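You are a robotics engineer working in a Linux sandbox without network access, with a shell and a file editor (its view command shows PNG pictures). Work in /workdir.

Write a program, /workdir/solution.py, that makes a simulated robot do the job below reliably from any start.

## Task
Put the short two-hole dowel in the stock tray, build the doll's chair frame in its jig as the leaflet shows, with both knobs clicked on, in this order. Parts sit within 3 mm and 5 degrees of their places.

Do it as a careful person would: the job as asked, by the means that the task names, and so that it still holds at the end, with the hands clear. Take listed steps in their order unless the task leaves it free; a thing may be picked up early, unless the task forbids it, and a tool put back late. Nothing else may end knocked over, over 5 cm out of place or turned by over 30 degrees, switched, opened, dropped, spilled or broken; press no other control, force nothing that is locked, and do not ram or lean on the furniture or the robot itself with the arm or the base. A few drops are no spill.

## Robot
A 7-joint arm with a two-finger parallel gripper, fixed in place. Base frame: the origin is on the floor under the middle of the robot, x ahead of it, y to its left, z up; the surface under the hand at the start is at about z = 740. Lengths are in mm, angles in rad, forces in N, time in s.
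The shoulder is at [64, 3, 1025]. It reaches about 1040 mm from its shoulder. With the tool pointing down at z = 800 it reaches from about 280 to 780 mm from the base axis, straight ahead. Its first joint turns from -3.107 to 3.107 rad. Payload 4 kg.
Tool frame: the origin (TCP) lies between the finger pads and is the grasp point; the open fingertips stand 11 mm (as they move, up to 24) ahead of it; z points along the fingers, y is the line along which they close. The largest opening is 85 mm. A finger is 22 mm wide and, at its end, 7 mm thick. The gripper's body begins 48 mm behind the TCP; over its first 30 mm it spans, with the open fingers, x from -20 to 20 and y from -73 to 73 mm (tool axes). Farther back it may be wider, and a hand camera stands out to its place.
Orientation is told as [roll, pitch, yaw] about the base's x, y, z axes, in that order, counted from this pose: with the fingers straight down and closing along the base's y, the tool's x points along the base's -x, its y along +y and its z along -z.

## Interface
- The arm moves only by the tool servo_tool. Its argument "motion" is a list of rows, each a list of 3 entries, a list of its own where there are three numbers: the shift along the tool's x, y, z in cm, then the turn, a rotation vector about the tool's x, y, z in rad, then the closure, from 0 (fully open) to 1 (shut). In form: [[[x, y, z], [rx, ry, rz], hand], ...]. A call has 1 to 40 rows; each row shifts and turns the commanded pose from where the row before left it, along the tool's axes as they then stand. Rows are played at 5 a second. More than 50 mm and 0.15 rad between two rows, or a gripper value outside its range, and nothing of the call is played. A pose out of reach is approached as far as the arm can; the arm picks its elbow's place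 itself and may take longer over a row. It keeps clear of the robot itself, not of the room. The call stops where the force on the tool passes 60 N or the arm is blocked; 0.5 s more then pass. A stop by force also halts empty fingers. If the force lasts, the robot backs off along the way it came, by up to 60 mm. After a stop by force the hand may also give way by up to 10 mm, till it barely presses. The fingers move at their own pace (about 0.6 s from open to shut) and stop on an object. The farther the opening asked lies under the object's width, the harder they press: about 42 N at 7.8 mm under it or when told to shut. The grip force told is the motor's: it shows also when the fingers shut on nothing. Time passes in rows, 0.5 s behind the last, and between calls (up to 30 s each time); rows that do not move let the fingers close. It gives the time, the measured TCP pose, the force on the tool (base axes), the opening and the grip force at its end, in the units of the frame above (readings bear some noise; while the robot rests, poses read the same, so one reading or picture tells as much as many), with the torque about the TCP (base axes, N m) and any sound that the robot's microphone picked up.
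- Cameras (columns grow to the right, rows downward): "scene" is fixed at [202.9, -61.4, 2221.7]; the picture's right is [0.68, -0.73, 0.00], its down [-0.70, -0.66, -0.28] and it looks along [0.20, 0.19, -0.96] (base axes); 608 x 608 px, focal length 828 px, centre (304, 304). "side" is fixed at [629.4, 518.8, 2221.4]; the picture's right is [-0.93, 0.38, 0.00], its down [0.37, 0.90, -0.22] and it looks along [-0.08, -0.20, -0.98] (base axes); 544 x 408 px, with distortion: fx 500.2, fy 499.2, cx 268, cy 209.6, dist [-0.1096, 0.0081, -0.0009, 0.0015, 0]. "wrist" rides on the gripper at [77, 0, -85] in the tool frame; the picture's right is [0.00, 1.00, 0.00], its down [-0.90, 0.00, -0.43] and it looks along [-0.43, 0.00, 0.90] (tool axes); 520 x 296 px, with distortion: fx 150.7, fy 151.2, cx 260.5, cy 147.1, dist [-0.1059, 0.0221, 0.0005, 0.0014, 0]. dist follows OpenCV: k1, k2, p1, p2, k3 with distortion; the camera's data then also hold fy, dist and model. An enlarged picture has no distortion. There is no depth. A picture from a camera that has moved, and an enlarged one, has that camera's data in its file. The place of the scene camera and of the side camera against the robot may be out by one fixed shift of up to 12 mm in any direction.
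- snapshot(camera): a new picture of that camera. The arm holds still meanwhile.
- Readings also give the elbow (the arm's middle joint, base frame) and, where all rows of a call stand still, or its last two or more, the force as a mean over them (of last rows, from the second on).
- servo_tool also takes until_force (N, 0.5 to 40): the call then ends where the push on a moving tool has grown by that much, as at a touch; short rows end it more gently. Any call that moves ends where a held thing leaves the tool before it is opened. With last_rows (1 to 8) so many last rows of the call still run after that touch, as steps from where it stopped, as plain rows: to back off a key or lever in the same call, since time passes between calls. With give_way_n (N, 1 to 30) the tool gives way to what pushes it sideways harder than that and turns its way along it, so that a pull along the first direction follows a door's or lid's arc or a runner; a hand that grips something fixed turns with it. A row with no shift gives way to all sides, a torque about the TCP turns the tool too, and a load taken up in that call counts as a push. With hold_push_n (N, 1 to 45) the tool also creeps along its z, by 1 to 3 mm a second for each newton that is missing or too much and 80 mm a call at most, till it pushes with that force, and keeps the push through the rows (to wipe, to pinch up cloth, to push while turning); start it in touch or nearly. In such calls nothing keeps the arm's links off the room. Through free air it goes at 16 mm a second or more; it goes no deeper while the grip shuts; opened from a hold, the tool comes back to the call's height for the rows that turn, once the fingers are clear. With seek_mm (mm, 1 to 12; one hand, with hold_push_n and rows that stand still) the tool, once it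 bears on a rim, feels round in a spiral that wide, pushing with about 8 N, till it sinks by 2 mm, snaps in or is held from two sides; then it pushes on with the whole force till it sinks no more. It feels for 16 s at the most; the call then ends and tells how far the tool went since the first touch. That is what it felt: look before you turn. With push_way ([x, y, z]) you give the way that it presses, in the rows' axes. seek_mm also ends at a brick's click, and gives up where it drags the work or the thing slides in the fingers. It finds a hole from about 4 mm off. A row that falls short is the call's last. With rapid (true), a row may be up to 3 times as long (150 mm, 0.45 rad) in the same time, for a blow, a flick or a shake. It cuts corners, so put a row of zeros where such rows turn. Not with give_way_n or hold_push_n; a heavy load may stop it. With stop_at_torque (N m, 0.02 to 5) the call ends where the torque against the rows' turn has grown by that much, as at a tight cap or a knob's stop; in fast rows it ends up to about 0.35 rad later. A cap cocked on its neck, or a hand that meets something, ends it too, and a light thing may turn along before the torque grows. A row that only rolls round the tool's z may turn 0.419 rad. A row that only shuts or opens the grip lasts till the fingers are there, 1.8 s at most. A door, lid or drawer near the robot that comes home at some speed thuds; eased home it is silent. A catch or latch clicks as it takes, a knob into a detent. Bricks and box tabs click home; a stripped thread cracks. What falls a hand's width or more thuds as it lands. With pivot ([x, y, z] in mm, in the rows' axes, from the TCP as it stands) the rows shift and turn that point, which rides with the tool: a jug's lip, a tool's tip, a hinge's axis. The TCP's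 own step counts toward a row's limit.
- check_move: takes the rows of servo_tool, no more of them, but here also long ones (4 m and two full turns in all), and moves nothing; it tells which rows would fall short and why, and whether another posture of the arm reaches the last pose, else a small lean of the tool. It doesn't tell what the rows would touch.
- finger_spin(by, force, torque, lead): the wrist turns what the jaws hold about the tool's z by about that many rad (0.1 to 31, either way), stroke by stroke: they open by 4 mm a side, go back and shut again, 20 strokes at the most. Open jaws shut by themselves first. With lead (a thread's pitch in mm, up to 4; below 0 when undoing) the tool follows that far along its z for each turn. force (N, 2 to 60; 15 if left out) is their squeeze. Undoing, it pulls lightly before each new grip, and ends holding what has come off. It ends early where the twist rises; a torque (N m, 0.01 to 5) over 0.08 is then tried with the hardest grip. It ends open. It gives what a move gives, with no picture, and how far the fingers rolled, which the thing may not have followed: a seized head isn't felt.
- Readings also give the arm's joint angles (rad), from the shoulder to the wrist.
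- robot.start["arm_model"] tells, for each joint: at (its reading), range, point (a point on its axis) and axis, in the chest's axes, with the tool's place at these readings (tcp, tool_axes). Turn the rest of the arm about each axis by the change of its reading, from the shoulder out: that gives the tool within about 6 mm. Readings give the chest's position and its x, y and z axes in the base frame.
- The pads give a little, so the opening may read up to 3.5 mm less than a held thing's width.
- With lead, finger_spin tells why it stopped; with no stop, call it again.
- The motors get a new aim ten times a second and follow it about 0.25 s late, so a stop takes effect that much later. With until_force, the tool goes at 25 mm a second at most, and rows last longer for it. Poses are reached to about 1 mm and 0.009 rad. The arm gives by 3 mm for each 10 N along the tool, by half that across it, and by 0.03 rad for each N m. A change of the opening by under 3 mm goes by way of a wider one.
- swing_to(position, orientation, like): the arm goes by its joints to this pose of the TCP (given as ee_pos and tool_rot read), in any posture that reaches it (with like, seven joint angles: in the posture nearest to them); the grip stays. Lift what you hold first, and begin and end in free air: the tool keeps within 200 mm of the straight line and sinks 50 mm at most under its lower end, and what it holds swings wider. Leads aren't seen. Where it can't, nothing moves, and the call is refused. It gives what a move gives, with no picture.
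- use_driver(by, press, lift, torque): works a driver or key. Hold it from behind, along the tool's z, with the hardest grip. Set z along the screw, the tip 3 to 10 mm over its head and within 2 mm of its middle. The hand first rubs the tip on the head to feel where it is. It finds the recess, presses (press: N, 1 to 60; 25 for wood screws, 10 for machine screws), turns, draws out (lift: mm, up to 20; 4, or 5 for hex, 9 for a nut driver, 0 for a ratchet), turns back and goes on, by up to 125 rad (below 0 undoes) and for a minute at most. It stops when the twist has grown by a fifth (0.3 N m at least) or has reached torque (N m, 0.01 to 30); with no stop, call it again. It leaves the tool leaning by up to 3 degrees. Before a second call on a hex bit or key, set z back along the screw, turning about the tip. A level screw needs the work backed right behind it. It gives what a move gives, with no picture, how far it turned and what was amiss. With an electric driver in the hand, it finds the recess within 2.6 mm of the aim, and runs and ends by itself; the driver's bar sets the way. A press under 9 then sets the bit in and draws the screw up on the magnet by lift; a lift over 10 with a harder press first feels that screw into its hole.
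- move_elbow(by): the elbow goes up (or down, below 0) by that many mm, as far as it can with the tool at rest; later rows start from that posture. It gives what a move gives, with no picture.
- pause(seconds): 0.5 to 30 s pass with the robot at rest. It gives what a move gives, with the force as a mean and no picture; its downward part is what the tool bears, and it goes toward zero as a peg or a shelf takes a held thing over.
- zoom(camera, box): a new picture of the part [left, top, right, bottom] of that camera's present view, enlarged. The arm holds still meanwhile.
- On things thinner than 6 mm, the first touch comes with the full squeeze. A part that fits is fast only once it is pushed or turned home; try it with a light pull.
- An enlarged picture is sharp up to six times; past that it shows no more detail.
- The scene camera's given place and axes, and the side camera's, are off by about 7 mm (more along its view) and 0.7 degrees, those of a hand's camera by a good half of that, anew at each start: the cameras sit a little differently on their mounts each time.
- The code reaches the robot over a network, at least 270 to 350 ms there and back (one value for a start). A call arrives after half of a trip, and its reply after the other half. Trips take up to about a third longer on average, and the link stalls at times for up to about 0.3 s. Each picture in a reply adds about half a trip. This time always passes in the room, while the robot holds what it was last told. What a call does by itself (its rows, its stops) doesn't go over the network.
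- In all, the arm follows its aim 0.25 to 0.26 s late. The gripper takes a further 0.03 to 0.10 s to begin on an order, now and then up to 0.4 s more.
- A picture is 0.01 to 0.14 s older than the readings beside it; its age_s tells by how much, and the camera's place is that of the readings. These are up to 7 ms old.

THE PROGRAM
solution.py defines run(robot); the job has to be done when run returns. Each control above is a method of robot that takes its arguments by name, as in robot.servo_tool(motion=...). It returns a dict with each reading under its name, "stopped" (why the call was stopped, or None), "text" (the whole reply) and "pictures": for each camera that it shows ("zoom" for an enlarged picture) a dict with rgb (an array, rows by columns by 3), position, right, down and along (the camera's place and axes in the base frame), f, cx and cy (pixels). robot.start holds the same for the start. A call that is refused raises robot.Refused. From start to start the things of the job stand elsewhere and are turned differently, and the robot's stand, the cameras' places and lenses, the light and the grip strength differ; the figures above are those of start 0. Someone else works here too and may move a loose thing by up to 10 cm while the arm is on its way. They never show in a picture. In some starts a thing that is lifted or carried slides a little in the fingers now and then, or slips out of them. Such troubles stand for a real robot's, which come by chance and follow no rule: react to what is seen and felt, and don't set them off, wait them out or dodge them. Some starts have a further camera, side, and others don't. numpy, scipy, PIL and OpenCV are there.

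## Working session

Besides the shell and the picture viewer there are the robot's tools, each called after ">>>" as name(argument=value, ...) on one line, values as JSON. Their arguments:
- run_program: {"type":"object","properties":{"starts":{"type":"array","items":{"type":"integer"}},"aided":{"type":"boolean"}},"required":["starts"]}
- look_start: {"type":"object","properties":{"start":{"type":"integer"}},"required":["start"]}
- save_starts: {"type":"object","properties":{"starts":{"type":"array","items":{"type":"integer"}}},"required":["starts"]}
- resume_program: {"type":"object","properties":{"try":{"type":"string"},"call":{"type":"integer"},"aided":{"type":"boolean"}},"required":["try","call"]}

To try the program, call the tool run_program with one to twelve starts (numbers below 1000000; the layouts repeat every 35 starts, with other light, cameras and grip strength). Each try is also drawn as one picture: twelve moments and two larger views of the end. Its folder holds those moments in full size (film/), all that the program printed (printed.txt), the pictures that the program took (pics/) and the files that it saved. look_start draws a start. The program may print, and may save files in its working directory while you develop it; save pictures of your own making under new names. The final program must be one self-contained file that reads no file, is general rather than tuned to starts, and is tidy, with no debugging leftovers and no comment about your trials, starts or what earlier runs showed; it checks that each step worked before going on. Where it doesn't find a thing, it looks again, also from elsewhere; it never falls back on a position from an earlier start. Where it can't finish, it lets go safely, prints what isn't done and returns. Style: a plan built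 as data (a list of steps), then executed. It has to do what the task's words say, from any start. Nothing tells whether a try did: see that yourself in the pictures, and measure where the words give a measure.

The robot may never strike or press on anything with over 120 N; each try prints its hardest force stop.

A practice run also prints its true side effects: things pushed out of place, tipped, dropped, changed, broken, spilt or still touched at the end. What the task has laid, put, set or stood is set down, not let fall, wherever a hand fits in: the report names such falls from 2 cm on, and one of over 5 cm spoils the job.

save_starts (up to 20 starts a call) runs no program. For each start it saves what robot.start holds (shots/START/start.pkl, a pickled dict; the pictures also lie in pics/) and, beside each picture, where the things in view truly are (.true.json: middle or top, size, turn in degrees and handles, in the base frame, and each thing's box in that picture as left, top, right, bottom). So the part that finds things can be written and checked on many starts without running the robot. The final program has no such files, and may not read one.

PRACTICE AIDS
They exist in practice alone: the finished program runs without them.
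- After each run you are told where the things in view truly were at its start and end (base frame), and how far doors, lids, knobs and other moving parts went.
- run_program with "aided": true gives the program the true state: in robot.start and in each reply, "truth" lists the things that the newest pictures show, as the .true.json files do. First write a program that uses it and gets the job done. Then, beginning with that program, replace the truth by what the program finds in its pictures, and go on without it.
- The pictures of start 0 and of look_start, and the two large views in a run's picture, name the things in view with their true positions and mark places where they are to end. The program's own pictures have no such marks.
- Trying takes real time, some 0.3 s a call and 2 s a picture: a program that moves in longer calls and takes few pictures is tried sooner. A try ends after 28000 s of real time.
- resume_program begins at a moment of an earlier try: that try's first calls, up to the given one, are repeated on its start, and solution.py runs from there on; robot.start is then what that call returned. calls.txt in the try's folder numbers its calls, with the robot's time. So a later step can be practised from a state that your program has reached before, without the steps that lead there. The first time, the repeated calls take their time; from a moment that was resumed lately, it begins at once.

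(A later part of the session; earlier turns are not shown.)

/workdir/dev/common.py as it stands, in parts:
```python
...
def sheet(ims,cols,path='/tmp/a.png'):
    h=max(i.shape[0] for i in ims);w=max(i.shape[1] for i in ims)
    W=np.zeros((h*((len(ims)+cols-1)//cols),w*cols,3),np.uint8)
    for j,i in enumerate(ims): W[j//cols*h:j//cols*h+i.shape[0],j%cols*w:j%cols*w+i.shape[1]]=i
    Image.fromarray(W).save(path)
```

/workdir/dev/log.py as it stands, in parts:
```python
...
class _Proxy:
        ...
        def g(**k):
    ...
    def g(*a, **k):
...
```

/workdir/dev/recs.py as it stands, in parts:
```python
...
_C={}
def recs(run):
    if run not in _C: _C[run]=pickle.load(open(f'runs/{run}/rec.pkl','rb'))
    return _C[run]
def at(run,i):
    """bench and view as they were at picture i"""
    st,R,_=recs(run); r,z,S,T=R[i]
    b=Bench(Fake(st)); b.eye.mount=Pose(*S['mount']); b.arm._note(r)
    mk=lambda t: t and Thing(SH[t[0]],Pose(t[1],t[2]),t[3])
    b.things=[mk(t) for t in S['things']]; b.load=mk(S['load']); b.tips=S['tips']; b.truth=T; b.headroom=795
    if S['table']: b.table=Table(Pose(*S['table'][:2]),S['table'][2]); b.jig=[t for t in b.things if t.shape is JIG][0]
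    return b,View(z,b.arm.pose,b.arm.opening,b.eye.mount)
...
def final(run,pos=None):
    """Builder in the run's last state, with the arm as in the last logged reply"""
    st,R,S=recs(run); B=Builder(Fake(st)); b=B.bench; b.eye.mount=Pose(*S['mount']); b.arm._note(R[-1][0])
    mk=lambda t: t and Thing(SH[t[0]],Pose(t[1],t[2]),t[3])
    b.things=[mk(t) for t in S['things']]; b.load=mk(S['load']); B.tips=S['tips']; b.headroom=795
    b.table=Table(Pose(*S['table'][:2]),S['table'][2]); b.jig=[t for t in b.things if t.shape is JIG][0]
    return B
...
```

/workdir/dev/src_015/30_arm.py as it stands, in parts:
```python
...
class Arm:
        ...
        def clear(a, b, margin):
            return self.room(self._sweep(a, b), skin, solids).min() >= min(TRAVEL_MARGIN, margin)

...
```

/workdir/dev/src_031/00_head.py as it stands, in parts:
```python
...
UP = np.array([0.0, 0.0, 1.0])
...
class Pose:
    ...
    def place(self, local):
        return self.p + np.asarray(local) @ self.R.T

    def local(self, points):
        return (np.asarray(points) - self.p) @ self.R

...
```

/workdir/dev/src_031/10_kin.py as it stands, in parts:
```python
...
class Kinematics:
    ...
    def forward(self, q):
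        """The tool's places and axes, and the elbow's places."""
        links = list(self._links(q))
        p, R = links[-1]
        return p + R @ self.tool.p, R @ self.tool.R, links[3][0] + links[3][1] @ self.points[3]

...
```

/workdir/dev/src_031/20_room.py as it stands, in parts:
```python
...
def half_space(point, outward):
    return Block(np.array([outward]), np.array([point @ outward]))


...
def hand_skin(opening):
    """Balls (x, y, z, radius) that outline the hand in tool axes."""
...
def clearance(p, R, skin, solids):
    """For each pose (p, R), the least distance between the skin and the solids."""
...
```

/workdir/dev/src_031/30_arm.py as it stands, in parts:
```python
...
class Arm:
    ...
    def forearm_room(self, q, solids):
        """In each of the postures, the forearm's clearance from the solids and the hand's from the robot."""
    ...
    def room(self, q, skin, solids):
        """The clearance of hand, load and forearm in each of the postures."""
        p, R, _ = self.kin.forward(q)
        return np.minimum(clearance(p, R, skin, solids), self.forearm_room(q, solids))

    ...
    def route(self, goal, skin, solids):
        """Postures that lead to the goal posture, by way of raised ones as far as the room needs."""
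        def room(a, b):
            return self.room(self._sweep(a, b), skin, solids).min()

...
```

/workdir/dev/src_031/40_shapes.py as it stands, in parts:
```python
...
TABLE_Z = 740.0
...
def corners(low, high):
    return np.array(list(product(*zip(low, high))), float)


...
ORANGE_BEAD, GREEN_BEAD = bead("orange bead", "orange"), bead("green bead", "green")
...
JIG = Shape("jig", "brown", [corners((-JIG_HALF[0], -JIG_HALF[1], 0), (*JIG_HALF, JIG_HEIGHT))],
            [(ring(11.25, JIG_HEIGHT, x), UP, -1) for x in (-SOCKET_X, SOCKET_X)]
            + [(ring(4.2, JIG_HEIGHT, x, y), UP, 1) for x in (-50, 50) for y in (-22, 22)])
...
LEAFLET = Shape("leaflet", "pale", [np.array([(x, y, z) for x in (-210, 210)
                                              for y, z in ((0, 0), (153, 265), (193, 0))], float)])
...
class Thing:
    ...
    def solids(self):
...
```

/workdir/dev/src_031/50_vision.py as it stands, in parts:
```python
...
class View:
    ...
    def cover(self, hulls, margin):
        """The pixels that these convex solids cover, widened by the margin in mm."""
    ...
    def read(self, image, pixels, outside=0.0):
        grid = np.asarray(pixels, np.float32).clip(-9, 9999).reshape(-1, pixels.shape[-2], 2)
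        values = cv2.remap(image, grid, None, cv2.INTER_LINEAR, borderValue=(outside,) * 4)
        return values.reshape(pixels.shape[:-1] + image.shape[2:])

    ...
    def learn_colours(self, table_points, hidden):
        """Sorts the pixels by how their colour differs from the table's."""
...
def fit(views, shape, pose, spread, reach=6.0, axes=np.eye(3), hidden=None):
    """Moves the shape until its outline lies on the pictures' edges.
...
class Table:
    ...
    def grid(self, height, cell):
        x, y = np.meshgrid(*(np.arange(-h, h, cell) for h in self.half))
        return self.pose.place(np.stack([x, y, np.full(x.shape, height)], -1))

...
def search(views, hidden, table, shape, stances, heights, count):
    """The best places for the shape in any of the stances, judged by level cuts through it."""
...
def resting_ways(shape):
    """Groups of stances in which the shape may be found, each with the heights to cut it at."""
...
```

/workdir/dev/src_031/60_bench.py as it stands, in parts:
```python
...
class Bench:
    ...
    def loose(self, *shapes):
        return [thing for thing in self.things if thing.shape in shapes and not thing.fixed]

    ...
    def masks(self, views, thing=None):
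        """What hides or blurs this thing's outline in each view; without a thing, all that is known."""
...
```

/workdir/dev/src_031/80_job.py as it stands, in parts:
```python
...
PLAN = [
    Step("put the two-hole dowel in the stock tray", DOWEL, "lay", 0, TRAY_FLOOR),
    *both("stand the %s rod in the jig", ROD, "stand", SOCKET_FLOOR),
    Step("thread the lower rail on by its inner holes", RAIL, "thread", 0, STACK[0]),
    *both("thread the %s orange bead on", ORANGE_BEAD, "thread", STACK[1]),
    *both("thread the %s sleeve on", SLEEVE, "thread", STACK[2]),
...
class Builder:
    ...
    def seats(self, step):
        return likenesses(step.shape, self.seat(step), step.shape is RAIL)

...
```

```bash
cd /workdir && n=$(grep -n "second knob" runs/031_start225/log.txt | head -1 | cut -d: -f1); sed -n "$n,\$p" runs/031_start225/log.txt | grep -v "zoom\|gone_from\|travel  $" | cut -c1-210 | head -150
```

```text
 956.8 #374  > carry_out  click the second knob on
 956.8 #374    > attempt  click the second knob on
 956.8 #374      > fetch  click the second knob on
 956.8 #374        > picks  <knob [561.5 352.5 752.2]> fit [36] 40.0
 956.8 #374        < picks [] cpu 4
 956.8 #374        > relocate  <knob [561.5 352.5 752.2]>
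 956.8 #374          > picks  <knob [561.5 352.5 752.2]> move [216] 80.0 [216]
 956.8 #374          < picks [12] cpu 10
 956.8 #374          > pick_up  [12]
 956.8 #374            > take_hold  [12] False
 972.8 #375              . servo_tool 2  [452.4 245.4 988.9] F [ 0.1 -0.4  0. ] w 28.8 0.0  
 972.8 #375              > travel  [12]
 979.0 #376                . swing_to 0  [ 589.   376.4 1009.3] F [ 0.1 -0.1 -0.3] w 28.8 0.0  
 980.7 #377                . swing_to 0  [569.4 362.6 849.1] F [-0.4  0.2  0.2] w 28.8 0.0  
 980.7 #377              < travel Hold(lean -15 roll 0 p[-8.   0.  19.5] tilt 15 yroll 0 cost 6.5 q[0.6 1.2 0.  0.5 0.1 1.7 0.2]) 
 982.2 #378              . servo_tool 3  [569.6 362.5 849.4] F [-0.1  0.1 -0.2] w 28.8 0.0  
 982.2 #378              > confirm  <knob [561.5 352.5 752.2]>
 982.2 #379                > measure  <knob [561.5 352.5 752.2]> 0
 982.2 #380                < measure Fit([562.2 352.7 752.2] ax[  0.   0. 100.] sup 1.00 n134) 
 985.1 #381              . servo_tool 4  [570.  362.9 814.4] F [ 0.1  0.5 -0.4] w 28.8 0.0  
 988.0 #382              . servo_tool 10 {'until_force': 5} [570.3 361.6 774.1] F [-0.4  0.1 -0.2] w 28.8 0.1  
 990.0 #383              . servo_tool 6 {'until_force': 4} [571.3 362.1 768.5] F [ 0.3  0.1 -0.4] w 28.8 0.0  
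 990.0 #383              > measure  <knob [562.2 352.7 752.2]>
 990.0 #384              < measure Fit([562.4 353.1 752.2] ax[  0.  -0. 100.] sup 0.99 n160) 
 992.1 #385              . servo_tool 2  [571.5 362.2 768.4] F [-0.1  0.1  0.4] w 21.7 35.2  
 992.1 #385            < take_hold Hold(lean -15 roll 0 p[-8.   0.  19.5] tilt 15 yroll 0 cost 6.5 q[0.6 1.2 0.  0.5 0.1 1.7 0.2]) 
 995.0 #386            . servo_tool 10  [570.  361.5 848.3] F [-0.   0.3  0.3] w 21.7 36.0  
 995.0 #386          > set_aside 
 995.0 #386            > carry_to  [216] 80.0 [216]
 995.0 #386              > travel  [88]
 999.0 #387                . swing_to 0  [ 97.7 555.3 984.7] F [-0.3  0.1  0.6] w 21.7 36.0  
1000.7 #388                . swing_to 0  [ 95.5 528.4 848.3] F [-0.2 -0.5 -0.2] w 21.7 35.9  
1000.7 #388              < travel Hold(lean -15 roll -0 p[-8.6  0.  19.1] tilt 15 yroll -0 cost 2.6 q[ 1.4  0.9  0.   1.2 -0.1  1.3 -0.4]) 
1002.1 #389              . servo_tool 3  [ 95.5 528.5 848.8] F [ 0.1 -0.1  0. ] w 21.7 36.0  
1002.1 #389            < carry_to Pose([ 88.4 516.9 752.2] ax[  0.   0. 100.]) 
1006.8 #390            . servo_tool 19 {'until_force': 4} [ 94.7 528.  774.1] F [ 0.2  1.1 -0.7] w 21.7 36.0  
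1009.5 #391            . servo_tool 21 {'until_force': 3} [ 95.2 528.3 768.3] F [-0.9  0.6  0.8] w 21.7 35.5 stopped in row 9: the force on the tool changed by as much as was asked; the commanded pose now lies 
1009.5 #391            > leave_on_table 
1009.5 #391              > let_go  80.0
1011.0 #392                . servo_tool 2  [ 95.1 528.2 768.3] F [-0.  -0.2  0.1] w 28.8 0.0  
1013.4 #393                . servo_tool 8  [ 95.4 527.5 846. ] F [ 0.1 -0.4  0.4] w 28.8 0.0  
1013.4 #393              > find_again  [<knob [ 88.5 516.7 752.1]>]
1013.4 #393                > search_for  knob [ 88.5 516.7 752.1]
1013.4 #393                  > travel  [449]
1016.0 #394                    . swing_to 0  [ 62.8 478.5 984.6] F [-0.7 -0.3  0.1] w 28.8 0.1  
1017.5 #395                  . servo_tool 3  [ 62.9 478.6 984.6] F [-0.4  0.1 -0. ] w 28.8 0.1  
1017.5 #396                  > travel  [449]
1027.4 #397                    . swing_to 0  [244.3 471.7 929.3] F [0.7 0.8 0. ] w 28.8 0.2  
1028.8 #398                  . servo_tool 3  [244.2 471.7 929.3] F [-0.1 -0.2 -0.3] w 28.8 0.1  
1028.8 #399                  > travel  [449]
1028.8 #399                    REFUSED swing_to it found no way there; nothing moved from [0.87, 0.7, -0.07, 1.37, -0.46, 1.31, 2.12] to [2.16, 0.33, 0.0, 2.04, 0.74, 0.81, -1.91] [-28.8 404.4 928.9]
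1040.9 #400                    . swing_to 0  [106.  414.5 895.7] F [-0.1 -0.2  0.2] w 28.8 0.1  
1040.9 #400                    REFUSED swing_to it found no way there; nothing moved from [1.5, 0.52, -0.05, 1.7, 0.15, 1.06, 0.1] to [2.16, 0.33, 0.0, 2.04, 0.74, 0.81, -1.91] [-28.8 404.4 928.9]
1040.9 #400                    REFUSED swing_to it found no way there; nothing moved from [1.5, 0.52, -0.05, 1.7, 0.15, 1.06, 0.1] to [1.83, 0.42, -0.03, 1.87, 0.45, 0.94, -0.9] [ 50.3 410.  909. ]
1044.1 #401                    . swing_to 0  [ 79.9 411.2 901.6] F [ 0.5 -0.5 -0.8] w 28.8 0.0  
1044.1 #401                    REFUSED swing_to it found no way there; nothing moved from [1.65, 0.47, -0.06, 1.78, 0.31, 1.01, -0.4] to [1.83, 0.42, -0.03, 1.87, 0.45, 0.94, -0.9] [ 50.3 410.  909. ]
1044.1 #401                    REFUSED swing_to it found no way there; nothing moved from [1.65, 0.47, -0.06, 1.78, 0.31, 1.01, -0.4] to [2.25, 0.2, 0.0, 1.93, 0.61, 1.05, -1.79] [ -52.8  380.4 1004.1]
1044.1 #401                    REFUSED swing_to it found no way there; nothing moved from [1.65, 0.47, -0.06, 1.78, 0.31, 1.01, -0.4] to [1.95, 0.33, -0.03, 1.86, 0.46, 1.03, -1.1] [ 11.4 400.1 952.5]
1044.1 #401                    REFUSED swing_to it found no way there; nothing moved from [1.65, 0.47, -0.06, 1.78, 0.31, 1.01, -0.4] to [1.8, 0.4, -0.05, 1.82, 0.38, 1.02, -0.75] [ 44.9 406.6 927. ]
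1044.1 #401                    REFUSED swing_to it found no way there; nothing moved from [1.65, 0.47, -0.06, 1.78, 0.31, 1.01, -0.4] to [1.73, 0.44, -0.05, 1.8, 0.34, 1.01, -0.58] [ 62.  408.9 914.3]
1044.1 #401                    REFUSED swing_to it found no way there; nothing moved from [1.65, 0.47, -0.06, 1.78, 0.31, 1.01, -0.4] to [1.84, 0.32, 0.0, 1.79, 0.29, 0.92, -1.21] [  9.6 442.8 964.5]
1044.1 #401                    REFUSED swing_to it found no way there; nothing moved from [1.65, 0.47, -0.06, 1.78, 0.31, 1.01, -0.4] to [1.74, 0.39, -0.03, 1.79, 0.3, 0.96, -0.81] [ 45.4 429.2 931.8]
1044.1 #401                    REFUSED swing_to it found no way there; nothing moved from [1.65, 0.47, -0.06, 1.78, 0.31, 1.01, -0.4] to [1.7, 0.43, -0.05, 1.79, 0.3, 0.99, -0.61] [ 62.6 420.6 916.5]
1049.1 #402                    . swing_to 0  [ 70.8 416.2 909.3] F [ 0.2  0.4 -0.2] w 28.8 0.1  
1049.1 #402                    REFUSED swing_to it found no way there; nothing moved from [1.68, 0.45, -0.04, 1.79, 0.3, 0.99, -0.5] to [1.7, 0.43, -0.05, 1.79, 0.3, 0.99, -0.61] [ 62.6 420.6 916.5]
1054.0 #403                    . swing_to 0  [ 42.4 520.6 985.1] F [ 0.1 -0.3  0.6] w 28.8 0.1  
1054.0 #403                  < travel  cpu 5
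1055.5 #404                  . servo_tool 3  [ 42.6 520.4 984.8] F [ 0.3  0.1 -0. ] w 28.8 0.0  
1055.5 #405                  > take_stock  [, , ] 
1055.5 #405                < search_for  cpu 8
1055.5 #405              < find_again  cpu 8
1055.5 #405            < leave_on_table  cpu 8
1055.5 #405          < set_aside  cpu 9
1055.5 #405        < relocate True cpu 20
1055.5 #405      ! fetch the knob had to be moved first
1055.5 #405    ! attempt the knob had to be moved first
1055.5 #405    > attempt  click the second knob on
1055.5 #405      > fetch  click the second knob on
1055.5 #405        > picks  <knob [ 88.5 515.9 752.2]> fit [36] 40.0
1055.5 #405        < picks [1894] cpu 13
1055.5 #405        > pick_up  [1894] False
1055.5 #405          > take_hold  [1894] False
1073.1 #406            . servo_tool 2  [ 42.5 520.4 984.7] F [ 0.  -0.1 -0.1] w 28.8 0.1  
1073.1 #406            > travel  [1894]
1075.5 #407              . swing_to 0  [ 89.4 515.9 846. ] F [0.1 0.5 0.4] w 28.8 0.1  
1075.5 #407            < travel Hold(lean 0 roll 0 p[ 0.  0. 14.] tilt 0 yroll 0 cost 2.2 q[ 1.5  0.7  0.   1.5 -0.   0.9 -1.7]) 
1077.0 #408            . servo_tool 3  [ 89.  516.  846.4] F [ 0.   0.  -0.3] w 28.8 0.1  
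1077.0 #408            > confirm  <knob [ 88.5 515.9 752.2]>
1077.0 #409              > measure  <knob [ 88.5 515.9 752.2]> 0
1077.0 #410              < measure Fit([ 88.8 515.7 752.1] ax[  0.   0. 100.] sup 1.00 n127) 
1080.0 #411            . servo_tool 4  [ 88.  515.6 811.6] F [-0.   0.1  0.1] w 28.8 0.0  
1082.9 #412            . servo_tool 10 {'until_force': 5} [ 89.1 515.8 770.7] F [ 0.6  0.4 -0.7] w 28.8 0.0  
1085.0 #413            . servo_tool 6 {'until_force': 4} [ 88.6 516.3 765.1] F [1.  0.1 0.9] w 28.8 0.1  
1085.0 #413            > measure  <knob [ 88.8 515.7 752.1]>
1085.0 #414            < measure Fit([ 88.7 515.4 752.2] ax[  0.  -0. 100.] sup 0.97 n142) 
1087.0 #415            . servo_tool 2  [ 89.1 516.4 765.6] F [ 0.  -0.2  0.1] w 21.5 32.5  
1087.0 #415          < take_hold Hold(lean 0 roll 0 p[ 0.  0. 14.] tilt 0 yroll 0 cost 2.2 q[ 1.5  0.7  0.   1.5 -0.   0.9 -1.7]) 
1089.9 #416          . servo_tool 10  [ 89.  516.3 845.2] F [-0.2  0.3  0. ] w 21.5 31.7  
1089.9 #416      < fetch  cpu 14
1089.9 #416      > fit_in  click the second knob on
1089.9 #416        > carry_to  [36] 40.0
1089.9 #416          > travel  [72]
1093.5 #417            . swing_to 0  [ 432.   414.7 1069.1] F [-0.3 -0.1 -0.5] w 21.5 31.8  
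1094.9 #418            . swing_to 0  [ 432.8  416.  1002.1] F [-0.5 -0.3 -0.1] w 21.5 31.8  
1094.9 #418          < travel Hold(lean 0 roll 0 p[-0.2  0.  13.5] tilt 0 yroll -0 cost 0.9 q[ 0.8  0.6  0.   1.1  0.   1.4 -1.7]) 
1096.5 #419          . servo_tool 3  [ 432.6  415.4 1001.4] F [-0.2 -0.1 -0.4] w 21.5 31.1  
1096.5 #419        < carry_to Pose([432.8 415.8 948.2] ax[  0.   0. 100.]) 
1096.5 #419        > enter  click the second knob on [0, 0]
1098.3 #420          . servo_tool 5  [412.5 395.2 991.5] F [ 0.   0.  -0.1] w 21.5 31.9  
1098.3 #420          > measure_load 
1098.3 #421            > fit_held [] knob Pose([412.4 395.4 978. ] ax[  0.  -0. 100.])
1098.3 #421            < fit_held Fit([413.  394.2 983.1] ax[ 6.1 -7.3 99.5] sup 0.95 n86) 
1101.3 #422          . servo_tool 5  [432.  415.8 974.3] F [-0.1  0.  -0.1] w 21.5 31.9  
1105.1 #423          . servo_tool 18 {'until_force': 7} [432.9 416.6 957.6] F [-0.9  0.4  1.3] w 21.5 31.4 stopped in row 14: the force on the tool changed by as much as was asked; the commanded pose now lies o
1107.3 #424          . servo_tool 7  [433.6 416.6 977.7] F [0.1 0.  0.2] w 21.5 31.1  
1107.3 #424        < enter False 
1107.3 #424        > enter  click the second knob on [0, 0]
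1109.2 #425          . servo_tool 5  [411.1 395.5 987.1] F [-0.2 -0.3 -0.2] w 21.5 31.6  
1109.2 #425          > measure_load 
1109.2 #426            > fit_held [] knob Pose([412.1 393.9 978.9] ax[ -0.2   0.9 100. ])
1109.2 #426            < fit_held Fit([412.1 393.8 978.9] ax[ -0.2   0.9 100. ] sup 0.96 n82) 
1111.7 #427          . servo_tool 5  [431.5 418.1 974.9] F [-0.1  0.  -0.9] w 21.5 31.6  
1115.7 #428          . servo_tool 18 {'until_force': 7} [433.4 417.6 957.7] F [0.8 0.3 1.7] w 21.5 32.4 stopped in row 16: the force on the tool changed by as much as was asked; the commanded pose now lies on t
1118.1 #429          . servo_tool 7  [432.8 417.8 979. ] F [ 0.2 -0.3 -0.1] w 21.5 31.2  
1118.1 #429        < enter False 
1118.1 #429        > enter  click the second knob on [0, 1]
1120.0 #430          . servo_tool 5  [412.2 394.7 983.7] F [0.1 0.  0.2] w 21.5 32.2  
1120.0 #430          > measure_load 
1120.0 #431            > fit_held [] knob Pose([413.2 393.1 975.5] ax[ -0.1   0.1 100. ])
1120.0 #431            < fit_held Fit([413.2 393.  975.5] ax[ -0.1   0.1 100. ] sup 0.95 n81) 
1122.5 #432          . servo_tool 5  [434.7 415.3 972.5] F [ 0.1 -0.2 -0.2] w 21.5 32.2  
1124.7 #433          . servo_tool 18 {'until_force': 7} [434.8 415.8 970.4] F [-0.1  0.6  1.6] w 21.5 31.5 stopped in row 7: the force on the tool changed by as much as was asked; the commanded pose now lies on
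1126.4 #434          . servo_tool 4  [434.1 415.3 977. ] F [-0.1  0.1  0.2] w 21.5 31.9  
1126.4 #434        < enter False 
1126.4 #434        > enter  click the second knob on [0, -1]
1128.3 #435          . servo_tool 5  [412.2 395.5 987.5] F [-0.5  0.  -0.1] w 21.5 32.1  
1128.3 #435          > measure_load 
1128.3 #436            > fit_held [] knob Pose([413.1 393.8 979.3] ax[  0.2   0.4 100. ])
1128.3 #436            < fit_held Fit([413.1 393.8 979.4] ax[  0.2   0.4 100. ] sup 0.94 n81) 
1130.8 #437          . servo_tool 5  [431.8 417.7 974.4] F [ 0.   0.  -0.3] w 21.5 32.0  
1134.7 #438          . servo_tool 18 {'until_force': 7} [431.3 419.1 957.8] F [ 0.7 -0.9  2.5] w 21.5 31.7 stopped in row 15: the force on the tool changed by as much as was asked; the commanded pose now lies o
1137.0 #439          . servo_tool 7  [430.3 420.2 978.4] F [-0.1  0.2 -0.2] w 21.5 31.8  
1137.0 #439        < enter False 
1137.0 #439        > enter  click the second knob on [1, 0]
1138.8 #440          . servo_tool 5  [409.9 396.5 986. ] F [-0.2 -0.2  0.1] w 21.5 31.8  
1138.8 #440          > measure_load 
1138.8 #441            > fit_held [] knob Pose([410.9 394.8 977.9] ax[ -0.1  -0.2 100. ])
1138.8 #441            < fit_held Fit([410.9 394.8 977.9] ax[ -0.1  -0.2 100. ] sup 0.93 n81) 
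1141.7 #442          . servo_tool 4  [431.6 414.9 973.1] F [ 0.1 -0.1 -0.4] w 21.5 32.1  
1145.7 #443          . servo_tool 18 {'until_force': 7} [430.3 417.6 957.6] F [1.3 0.6 1.6] w 21.5 31.9 stopped in row 16: the force on the tool changed by as much as was asked; the commanded pose now lies on t
```

```bash
cd /workdir && python dev/recs.py 031_start226 0 1 2 3 4 5 6 7 8 9 10
```

```text
(no output)
```

View /tmp/a.png

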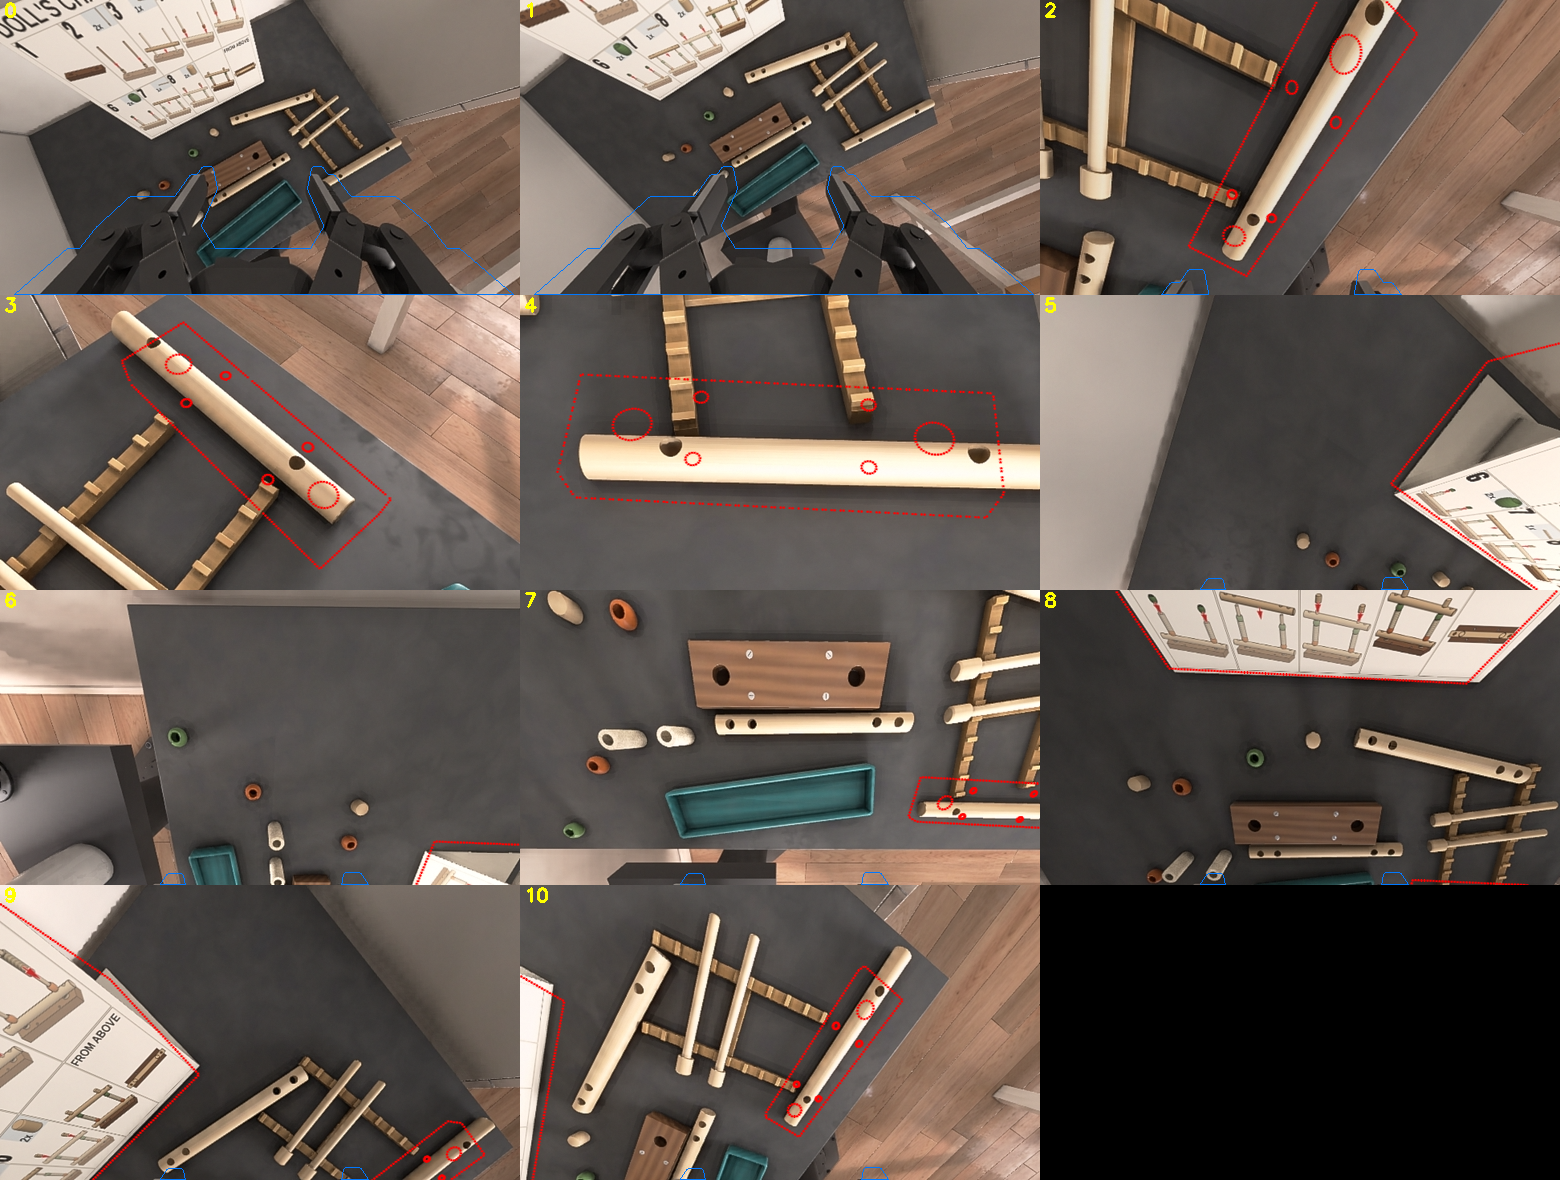

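```bash
cd /workdir && n=$(grep -n "#443 " runs/031_start225/log.txt | head -1 | cut -d: -f1); sed -n "$n,\$p" runs/031_start225/log.txt | grep -v "gone_from\|travel  $" | cut -c1-170 | awk 'NR<=62 || NR>200' | head -90; tail -22 runs/031_start225/log.txt | cut -c1-170;  n=$(grep -n "first knob" runs/031_start225/log.txt | head -1 | cut -d: -f1); sed -n "$n,\$p" runs/031_start225/log.txt | grep "fit_held\|until_force': 7\|Hold" | head -8 | cut -c1-260
```

```text
1145.7 #443          . servo_tool 18 {'until_force': 7} [430.3 417.6 957.6] F [1.3 0.6 1.6] w 21.5 31.9 stopped in row 16: the force on the tool changed by as much as was
1147.9 #444          . servo_tool 7  [429.8 413.9 978.1] F [-0.  -0.1  0.2] w 21.5 30.7  
1147.9 #444        < enter False 
1147.9 #444        > enter  click the second knob on [-1, 0]
1149.8 #445          . servo_tool 5  [411.9 397.2 986.5] F [ 0.   0.1 -0.1] w 21.5 31.1  
1149.8 #445          > measure_load 
1149.8 #446            . zoom rec 110
1149.8 #446            > fit_held [] knob Pose([412.9 395.5 978.4] ax[ -0.   0. 100.])
1149.8 #446            < fit_held Fit([412.9 395.5 978.4] ax[ -0.   0. 100.] sup 0.95 n82) 
1152.3 #447          . servo_tool 5  [435.3 417.5 974.5] F [-0.   0.  -0.4] w 21.5 31.9  
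1154.7 #448          . servo_tool 18 {'until_force': 7} [435.1 419.  970. ] F [-0.4  0.1  1.6] w 21.5 31.9 stopped in row 7: the force on the tool changed by as much as w
1156.3 #449          . servo_tool 4  [434.3 418.6 977.9] F [-0.1 -0.5  0.3] w 21.5 31.7  
1156.3 #449        < enter False 
1156.3 #449        > enter  click the second knob on [0, 2]
1158.2 #450          . servo_tool 5  [413.  394.8 986.5] F [-0.4 -0.1  0. ] w 21.5 31.9  
1158.2 #450          > measure_load 
1158.2 #451            . zoom rec 111
1158.2 #451            > fit_held [] knob Pose([414.  393.1 978.4] ax[  0.1  -0.2 100. ])
1158.2 #451            < fit_held Fit([414.  393.1 978.4] ax[  0.1  -0.2 100. ] sup 0.95 n82) 
1160.7 #452          . servo_tool 5  [436.1 412.3 972.1] F [ 0.1 -0.3  0.1] w 21.5 31.8  
1162.9 #453          . servo_tool 18 {'until_force': 7} [436.7 413.7 970.5] F [-1.2 -0.6  1.4] w 21.5 31.9 stopped in row 7: the force on the tool changed by as much as w
1164.6 #454          . servo_tool 4  [434.5 412.5 976.8] F [-0.2  0.2  0. ] w 21.5 31.8  
1164.6 #454        < enter False 
1164.6 #454        > enter  click the second knob on [0, -2]
1166.5 #455          . servo_tool 5  [411.2 396.5 986.6] F [-0.1 -0.   0.1] w 21.5 31.7  
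1166.5 #455          > measure_load 
1166.5 #456            . zoom rec 112
1166.5 #456            > fit_held [] knob Pose([412.2 394.8 978.5] ax[  0.2   0.1 100. ])
1166.5 #456            < fit_held Fit([412.2 394.8 978.6] ax[  0.2   0.1 100. ] sup 0.96 n82) 
1169.0 #457          . servo_tool 5  [429.4 421.2 972. ] F [ 0.  -0.2 -0.1] w 21.5 31.6  
1171.5 #458          . servo_tool 18 {'until_force': 7} [429.6 421.7 968.7] F [0.  1.5 1.1] w 21.5 32.0 stopped in row 8: the force on the tool changed by as much as was 
1173.3 #459          . servo_tool 4  [428.  420.1 978.8] F [-0.1 -0.4 -0.2] w 21.5 31.7  
1173.3 #459        < enter False 
1174.7 #460        . servo_tool 3  [430.2 416.6 995.9] F [-0.3  0.   0.3] w 21.5 31.8  
1174.7 #460      ! fit_in the knob did not go in
1174.7 #460    ! attempt the knob did not go in
1174.7 #460    > attempt  click the second knob on
1174.7 #460      > recover  click the second knob on
1176.2 #461        . servo_tool 3  [430.1 416.6 995.7] F [-0.2  0.1 -0.2] w 21.5 31.6  
1176.2 #461        > set_aside 
1176.2 #461          > carry_to  [216] 80.0 [216]
1176.2 #461            > travel  []
1176.2 #461            ! travel there is no clear way to go
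1176.2 #461          ! carry_to there is no clear way to go
1176.2 #461        ! set_aside there is no clear way to go
1176.2 #461      ! recover there is no clear way to go
1176.2 #461    ! attempt there is no clear way to go
1176.2 #461    > attempt  click the second knob on
1176.2 #461      > recover  click the second knob on
1177.8 #462        . servo_tool 3  [430.1 416.6 995.7] F [ 0.1  0.  -0.2] w 21.5 32.0  
1177.8 #462        > set_aside 
1177.8 #462          > carry_to  [216] 80.0 [216]
1177.8 #462            > travel  []
1177.8 #462            ! travel there is no clear way to go
1177.8 #462          ! carry_to there is no clear way to go
1177.8 #462        ! set_aside there is no clear way to go
1177.8 #462      ! recover there is no clear way to go
1177.8 #462    ! attempt there is no clear way to go
1177.8 #462    > attempt  click the second knob on
1177.8 #462      > recover  click the second knob on
1179.5 #463        . servo_tool 3  [430.1 416.6 995.7] F [ 0.2 -0.1 -0. ] w 21.5 31.7  
1179.5 #463        > set_aside 
1185.7 #467      > recover  click the second knob on
1187.3 #468        . servo_tool 3  [430.1 416.6 995.7] F [-0.   0.2  0.2] w 21.5 31.7  
1187.3 #468        > set_aside 
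1187.3 #468          > carry_to  [216] 80.0 [216]
1187.3 #468            > travel  []
1187.3 #468            ! travel there is no clear way to go
1187.3 #468          ! carry_to there is no clear way to go
1187.3 #468        ! set_aside there is no clear way to go
1187.3 #468      ! recover there is no clear way to go
1187.3 #468    ! attempt there is no clear way to go
1187.3 #468  ! carry_out all attempts to click the second knob on failed
1187.3 #468  > stand_down 
1187.3 #468    > set_aside 
1187.3 #468      > carry_to  [216] 80.0 [216]
1187.3 #468        > travel  []
1187.3 #468        ! travel there is no clear way to go
1187.3 #468      ! carry_to there is no clear way to go
1187.3 #468    ! set_aside there is no clear way to go
1190.9 #469    . servo_tool 40 {'until_force': 4} [431.6 418.5 966.8] F [-0.1  1.   0.2] w 21.5 32.0 stopped in row 12: the force on the tool changed by as much as was as
1190.9 #469    > let_go  80.0
1192.4 #470      . servo_tool 2  [431.6 417.6 967. ] F [-0.1  0.1 -0.1] w 28.8 0.0  
1194.9 #471      . servo_tool 8  [ 432.3  417.6 1045.4] F [-0.2 -0.   0.7] w 28.8 0.0  
 911.8 #353            < travel Hold(lean 15 roll 0 p[-0.8  0.  16.9] tilt 15 yroll 0 cost 2.0 q[ 1.1  0.9  0.   1.1  0.1  0.9 -0.3]) 
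 923.8 #361          < take_hold Hold(lean 15 roll 0 p[-0.8  0.  16.9] tilt 15 yroll 0 cost 2.0 q[ 1.1  0.9  0.   1.1  0.1  0.9 -0.3]) 
 930.6 #363          < travel Hold(lean 15 roll 0 p[-1.1  0.  16.6] tilt 15 yroll 0 cost 0.8 q[ 0.6  0.6  0.   1.3  0.2  1.2 -1.1]) 
 933.9 #366            > fit_held [] knob Pose([536.1 270.7 977.8] ax[  0.  -0. 100.])
 933.9 #366            < fit_held Fit([535.9 270.5 977.8] ax[  0.1  -0.  100. ] sup 0.98 n99) 
 940.6 #368          . servo_tool 18 {'until_force': 7} [555.  292.6 964.1] F [0.5 1.4 1.4] w 22.1 39.0 stopped in row 17: the force on the tool changed by as much as was asked; the commanded pose now lies on the row's line, as far along as the tool got {'hear
 980.7 #377              < travel Hold(lean -15 roll 0 p[-8.   0.  19.5] tilt 15 yroll 0 cost 6.5 q[0.6 1.2 0.  0.5 0.1 1.7 0.2]) 
 992.1 #385            < take_hold Hold(lean -15 roll 0 p[-8.   0.  19.5] tilt 15 yroll 0 cost 6.5 q[0.6 1.2 0.  0.5 0.1 1.7 0.2]) 
```

```bash
cd /workdir && cat > /tmp/t1.py <<'EOF'
exec(open('/workdir/dev/recs.py').read())
B=final('031_start254'); b=B.bench; arm=b.arm; step=PLAN[5]
part=b.loose(ORANGE_BEAD)[0]; print(b.table.pose.local(part.pose.p), b.table.half)
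picks=B.planner.picks(part,'fit',B.seats(step),step.rise)
skin=hand_skin(arm.opening); solids=b.solids()+[half_space(b.headroom*UP,UP)]
names=['wallL','wallR','wallB']+[t.shape.name for t in b.things for s in t.solids()]+['head']
for p in picks:
    q=p.posture[None]; P,R,_=arm.kin.forward(q)
    print(arm.room(q,skin,solids), arm.forearm_room(q,solids), [(n,clearance(P,R,skin,[s]).round(1)[0]) for n,s in zip(names,solids) if clearance(P,R,skin,[s])[0]<30])
    print(arm.route(p.posture,skin,solids))
EOF
python /tmp/t1.py
cat > /tmp/t2.py <<'EOF'
exec(open('/workdir/dev/recs.py').read())
for run in sys.argv[1:]:
    st,R,S=recs(run)
    n=next(i for i,r in enumerate(R) if r[2]['table'])
    b,_=at(run,n); b.things=[t for t in b.things if t.shape is LEAFLET]
    sc=st['pictures']['scene']; near=sc['position']+sc['along']*(TABLE_Z-sc['position'][2])/sc['along'][2]
    V=[at(run,i)[1] for i in (n-2,n-1)]
    for v in V: v.learn_colours(Table(Pose(near,np.eye(3)),np.array([220,220])).grid(0,10),v.hidden)
    table=b.table; x,y=table.half; H=b.masks(V)
    top=table.pose.place(corners((14-x,-y,0),(x-14,y-14,0))); E=[m|(1-v.cover([top],0)) for v,m in zip(V,H)]
    (stances,heights),=resting_ways(JIG); out=[]
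    for s,p in search(V,E,Table(table.pose,table.half+20),JIG,stances,heights,4):
        f=[max((fit([v],JIG,p,np.array([10,10,10,.02,.02,.03]),r) for r in (4,8,14)),key=lambda o:o.support*o.count) for v in V]
        out.append('%.2f %s %s'%(s,p.p[:2].round(),['%.2f/%d'%(g.support,g.count) for g in f]))
    print(run,n,out,flush=True)
    if os.environ.get('SHOW'): sheet([cv2.resize(im,None,fx=1.5,fy=1.5) for v in V for im in (v.rgb,np.uint8(255*np.dstack([v.colours[c] for c in ('brown','pale','ochre')])))],2)
    _C.clear()
EOF
SHOW=1 python /tmp/t2.py 031_start226
```

```text
[-297.06 -263.73   11.  ] [522.5 340. ]
[7.98] [15.37] [('wallR', np.float64(8.0)), ('head', np.float64(29.0))]
[array([1.35, 0.89, 0.  , 0.8 , 0.15, 1.88, 0.21]), array([1.35, 1.14, 0.  , 0.8 , 0.15, 1.88, 0.21])]
031_start226 2 ["0.41 [ 325. -491.] ['0.24/135', '0.22/172']", "0.38 [ 459. -200.] ['0.26/159', '0.29/164']", "0.38 [ 459. -156.] ['0.22/143', '0.27/161']", "0.34 [ 417. -400.] ['0.30/124', '0.25/168']"]
```

View /tmp/a.png

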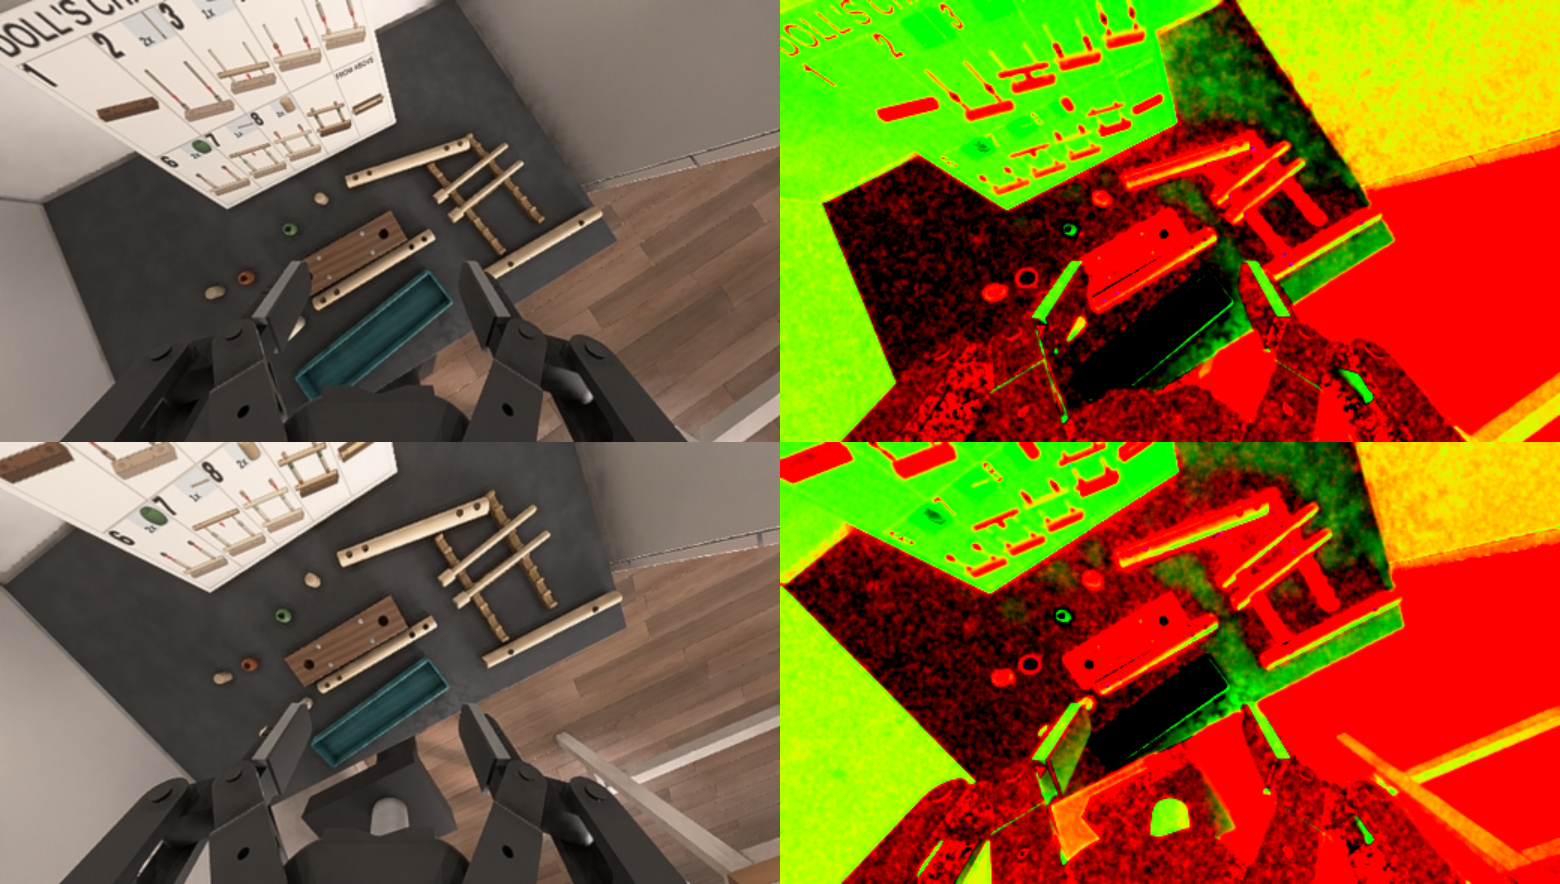

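```bash
cd /workdir && timeout 570 python /tmp/t2.py $(ls runs | grep -E "^(029|031)_") 2>&1 | cut -c1-220
```

```text
029_start208 2 ["0.53 [467. 310.] ['1.00/159', '1.00/169']", "0.26 [597. -11.] ['0.41/123', '0.35/169']", "0.24 [577.  43.] ['0.39/111', '0.35/166']", "0.21 [570. -98.] ['0.40/87', '0.44/167']"]
029_start210 2 ["0.51 [532. 323.] ['1.00/163', '1.00/172']", "0.23 [805.  92.] ['0.35/161', '0.28/148']", "0.21 [732. 155.] ['0.34/161', '0.28/177']", "0.15 [859. 146.] ['0.23/160', '0.30/98']"]
029_start211 2 ["0.52 [566. 293.] ['1.00/163', '1.00/173']", "0.23 [691.  29.] ['0.22/165', '0.27/174']", "0.20 [761. -54.] ['0.32/167', '0.31/178']", "0.16 [447. 293.] ['0.26/164', '0.16/168']"]
029_start212 2 ["0.51 [607. 320.] ['1.00/162', '1.00/176']", "0.18 [770.  27.] ['0.48/164', '0.46/177']", "0.17 [745.  52.] ['0.41/164', '0.41/176']"]
029_start213 2 ["0.52 [525. 258.] ['1.00/163', '1.00/170']", "0.26 [673.  72.] ['0.17/156', '0.14/178']", "0.22 [716. -10.] ['0.39/167', '0.46/171']", "0.16 [656. -36.] ['0.25/157', '0.20/172']"]
029_start214 2 ["0.57 [531. 320.] ['1.00/162', '1.00/170']", "0.21 [578. 113.] ['0.21/110', '0.28/169']", "0.20 [670.  59.] ['0.28/165', '0.23/172']", "0.17 [611.   6.] ['0.53/129', '0.37/171']"]
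029_start215 2 ["0.63 [459. 387.] ['0.99/162', '1.00/170']", "0.20 [459. 506.] ['0.27/161', '0.27/181']", "0.18 [577. 387.] ['0.33/160', '0.28/180']"]
029_start216 2 ["0.58 [463. 383.] ['1.00/163', '1.00/171']"]
029_start217 2 ["0.56 [487. 418.] ['0.98/162', '1.00/174']", "0.21 [572. 174.] ['0.31/108', '0.29/170']", "0.21 [575. 177.] ['0.31/108', '0.28/170']", "0.20 [660. 104.] ['0.22/166', '0.24/173']"]
029_start218 2 ["0.51 [ 392. -465.] ['1.00/163', '1.00/172']", "0.30 [ 154. -647.] ['0.50/163', '0.31/176']", "0.30 [ 123. -667.] ['0.50/164', '0.27/176']", "0.22 [ 150. -565.] ['0.16/152', '0.15/172']"]
029_start219 2 ["0.51 [534. 405.] ['1.00/163', '0.99/176']", "0.36 [675. 133.] ['0.50/164', '0.49/174']", "0.35 [704. 105.] ['0.51/164', '0.44/175']", "0.25 [622. 294.] ['0.19/162', '0.18/176']"]
029_start220 2 ["0.50 [597. 310.] ['1.00/162', '1.00/176']", "0.21 [761. -29.] ['0.24/167', '0.27/177']", "0.21 [694.  56.] ['0.33/165', '0.34/177']", "0.18 [733. -80.] ['0.20/169', '0.19/172']"]
031_start221 2 ["0.54 [595. 314.] ['0.85/161', '0.94/175']", "0.29 [774.  25.] ['0.45/164', '0.34/179']", "0.28 [738. 107.] ['0.38/162', '0.28/183']", "0.21 [862.  50.] ['0.22/161', '0.19/148']"]
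031_start222 2 ["0.59 [523. 392.] ['0.96/161', '1.00/172']", "0.16 [526. 276.] ['0.38/130', '0.27/171']"]
031_start223 2 ["0.50 [510. -90.] ['0.22/83', '1.00/164']", "0.23 [ 514. -238.] ['0.18/159', '0.20/168']", "0.20 [ 441. -446.] ['0.26/157', '0.27/172']", "0.20 [434.  18.] ['0.24/17', '0.36/87']"]
031_start224 2 ["0.56 [ 501. -102.] ['1.00/164', '1.00/164']", "0.27 [ 381. -402.] ['0.33/103', '0.29/165']", "0.25 [ 401. -314.] ['0.55/58', '0.32/155']", "0.23 [ 300. -422.] ['0.26/34', '0.35/156']"]
031_start225 2 ["0.52 [495. 360.] ['0.99/163', '1.00/171']", "0.22 [605.  97.] ['0.36/138', '0.36/170']", "0.21 [679.   7.] ['0.27/152', '0.26/171']", "0.21 [681.   9.] ['0.28/154', '0.21/171']"]
031_start226 2 ["0.41 [ 325. -491.] ['0.24/135', '0.22/172']", "0.38 [ 459. -200.] ['0.26/159', '0.29/164']", "0.38 [ 459. -156.] ['0.22/143', '0.27/161']", "0.34 [ 417. -400.] ['0.30/124', '0.25/168']"]
031_start227 2 ["0.62 [533. 318.] ['1.00/162', '1.00/171']"]
031_start228 2 ["0.50 [ 487. -105.] ['1.00/146', '1.00/166']", "0.26 [ 491. -217.] ['0.22/161', '0.27/167']", "0.19 [ 395. -429.] ['0.21/140', '0.22/166']", "0.19 [ 399. -429.] ['0.25/138', '0.26/167']"]
031_start229 2 ["0.61 [547. 200.] ['1.00/150', '1.00/167']", "0.29 [ 566. -119.] ['0.40/58', '0.44/160']", "0.29 [566. -83.] ['0.23/81', '0.39/161']", "0.17 [ 654. -142.] ['0.08/132', '0.18/173']"]
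031_start230 2 ["0.55 [502. -47.] ['1.00/163', '1.00/165']", "0.17 [579.  32.] ['0.26/163', '0.24/169']", "0.16 [ 577. -136.] ['0.22/158', '0.28/171']", "0.16 [423.  37.] ['0.20/160', '0.16/159']"]
031_start231 2 ["0.49 [527. 240.] ['0.99/137', '1.00/168']", "0.36 [699. -40.] ['0.38/162', '0.44/180']", "0.35 [671. -11.] ['0.42/162', '0.48/176']", "0.24 [696.  88.] ['0.15/162', '0.20/179']"]
031_start254 2 ["0.57 [532. 377.] ['0.99/161', '1.00/173']", "0.19 [708. 100.] ['0.55/165', '0.47/173']", "0.19 [654. 175.] ['0.36/165', '0.32/175']", "0.16 [528. 505.] ['0.26/159', '0.24/168']"]
```

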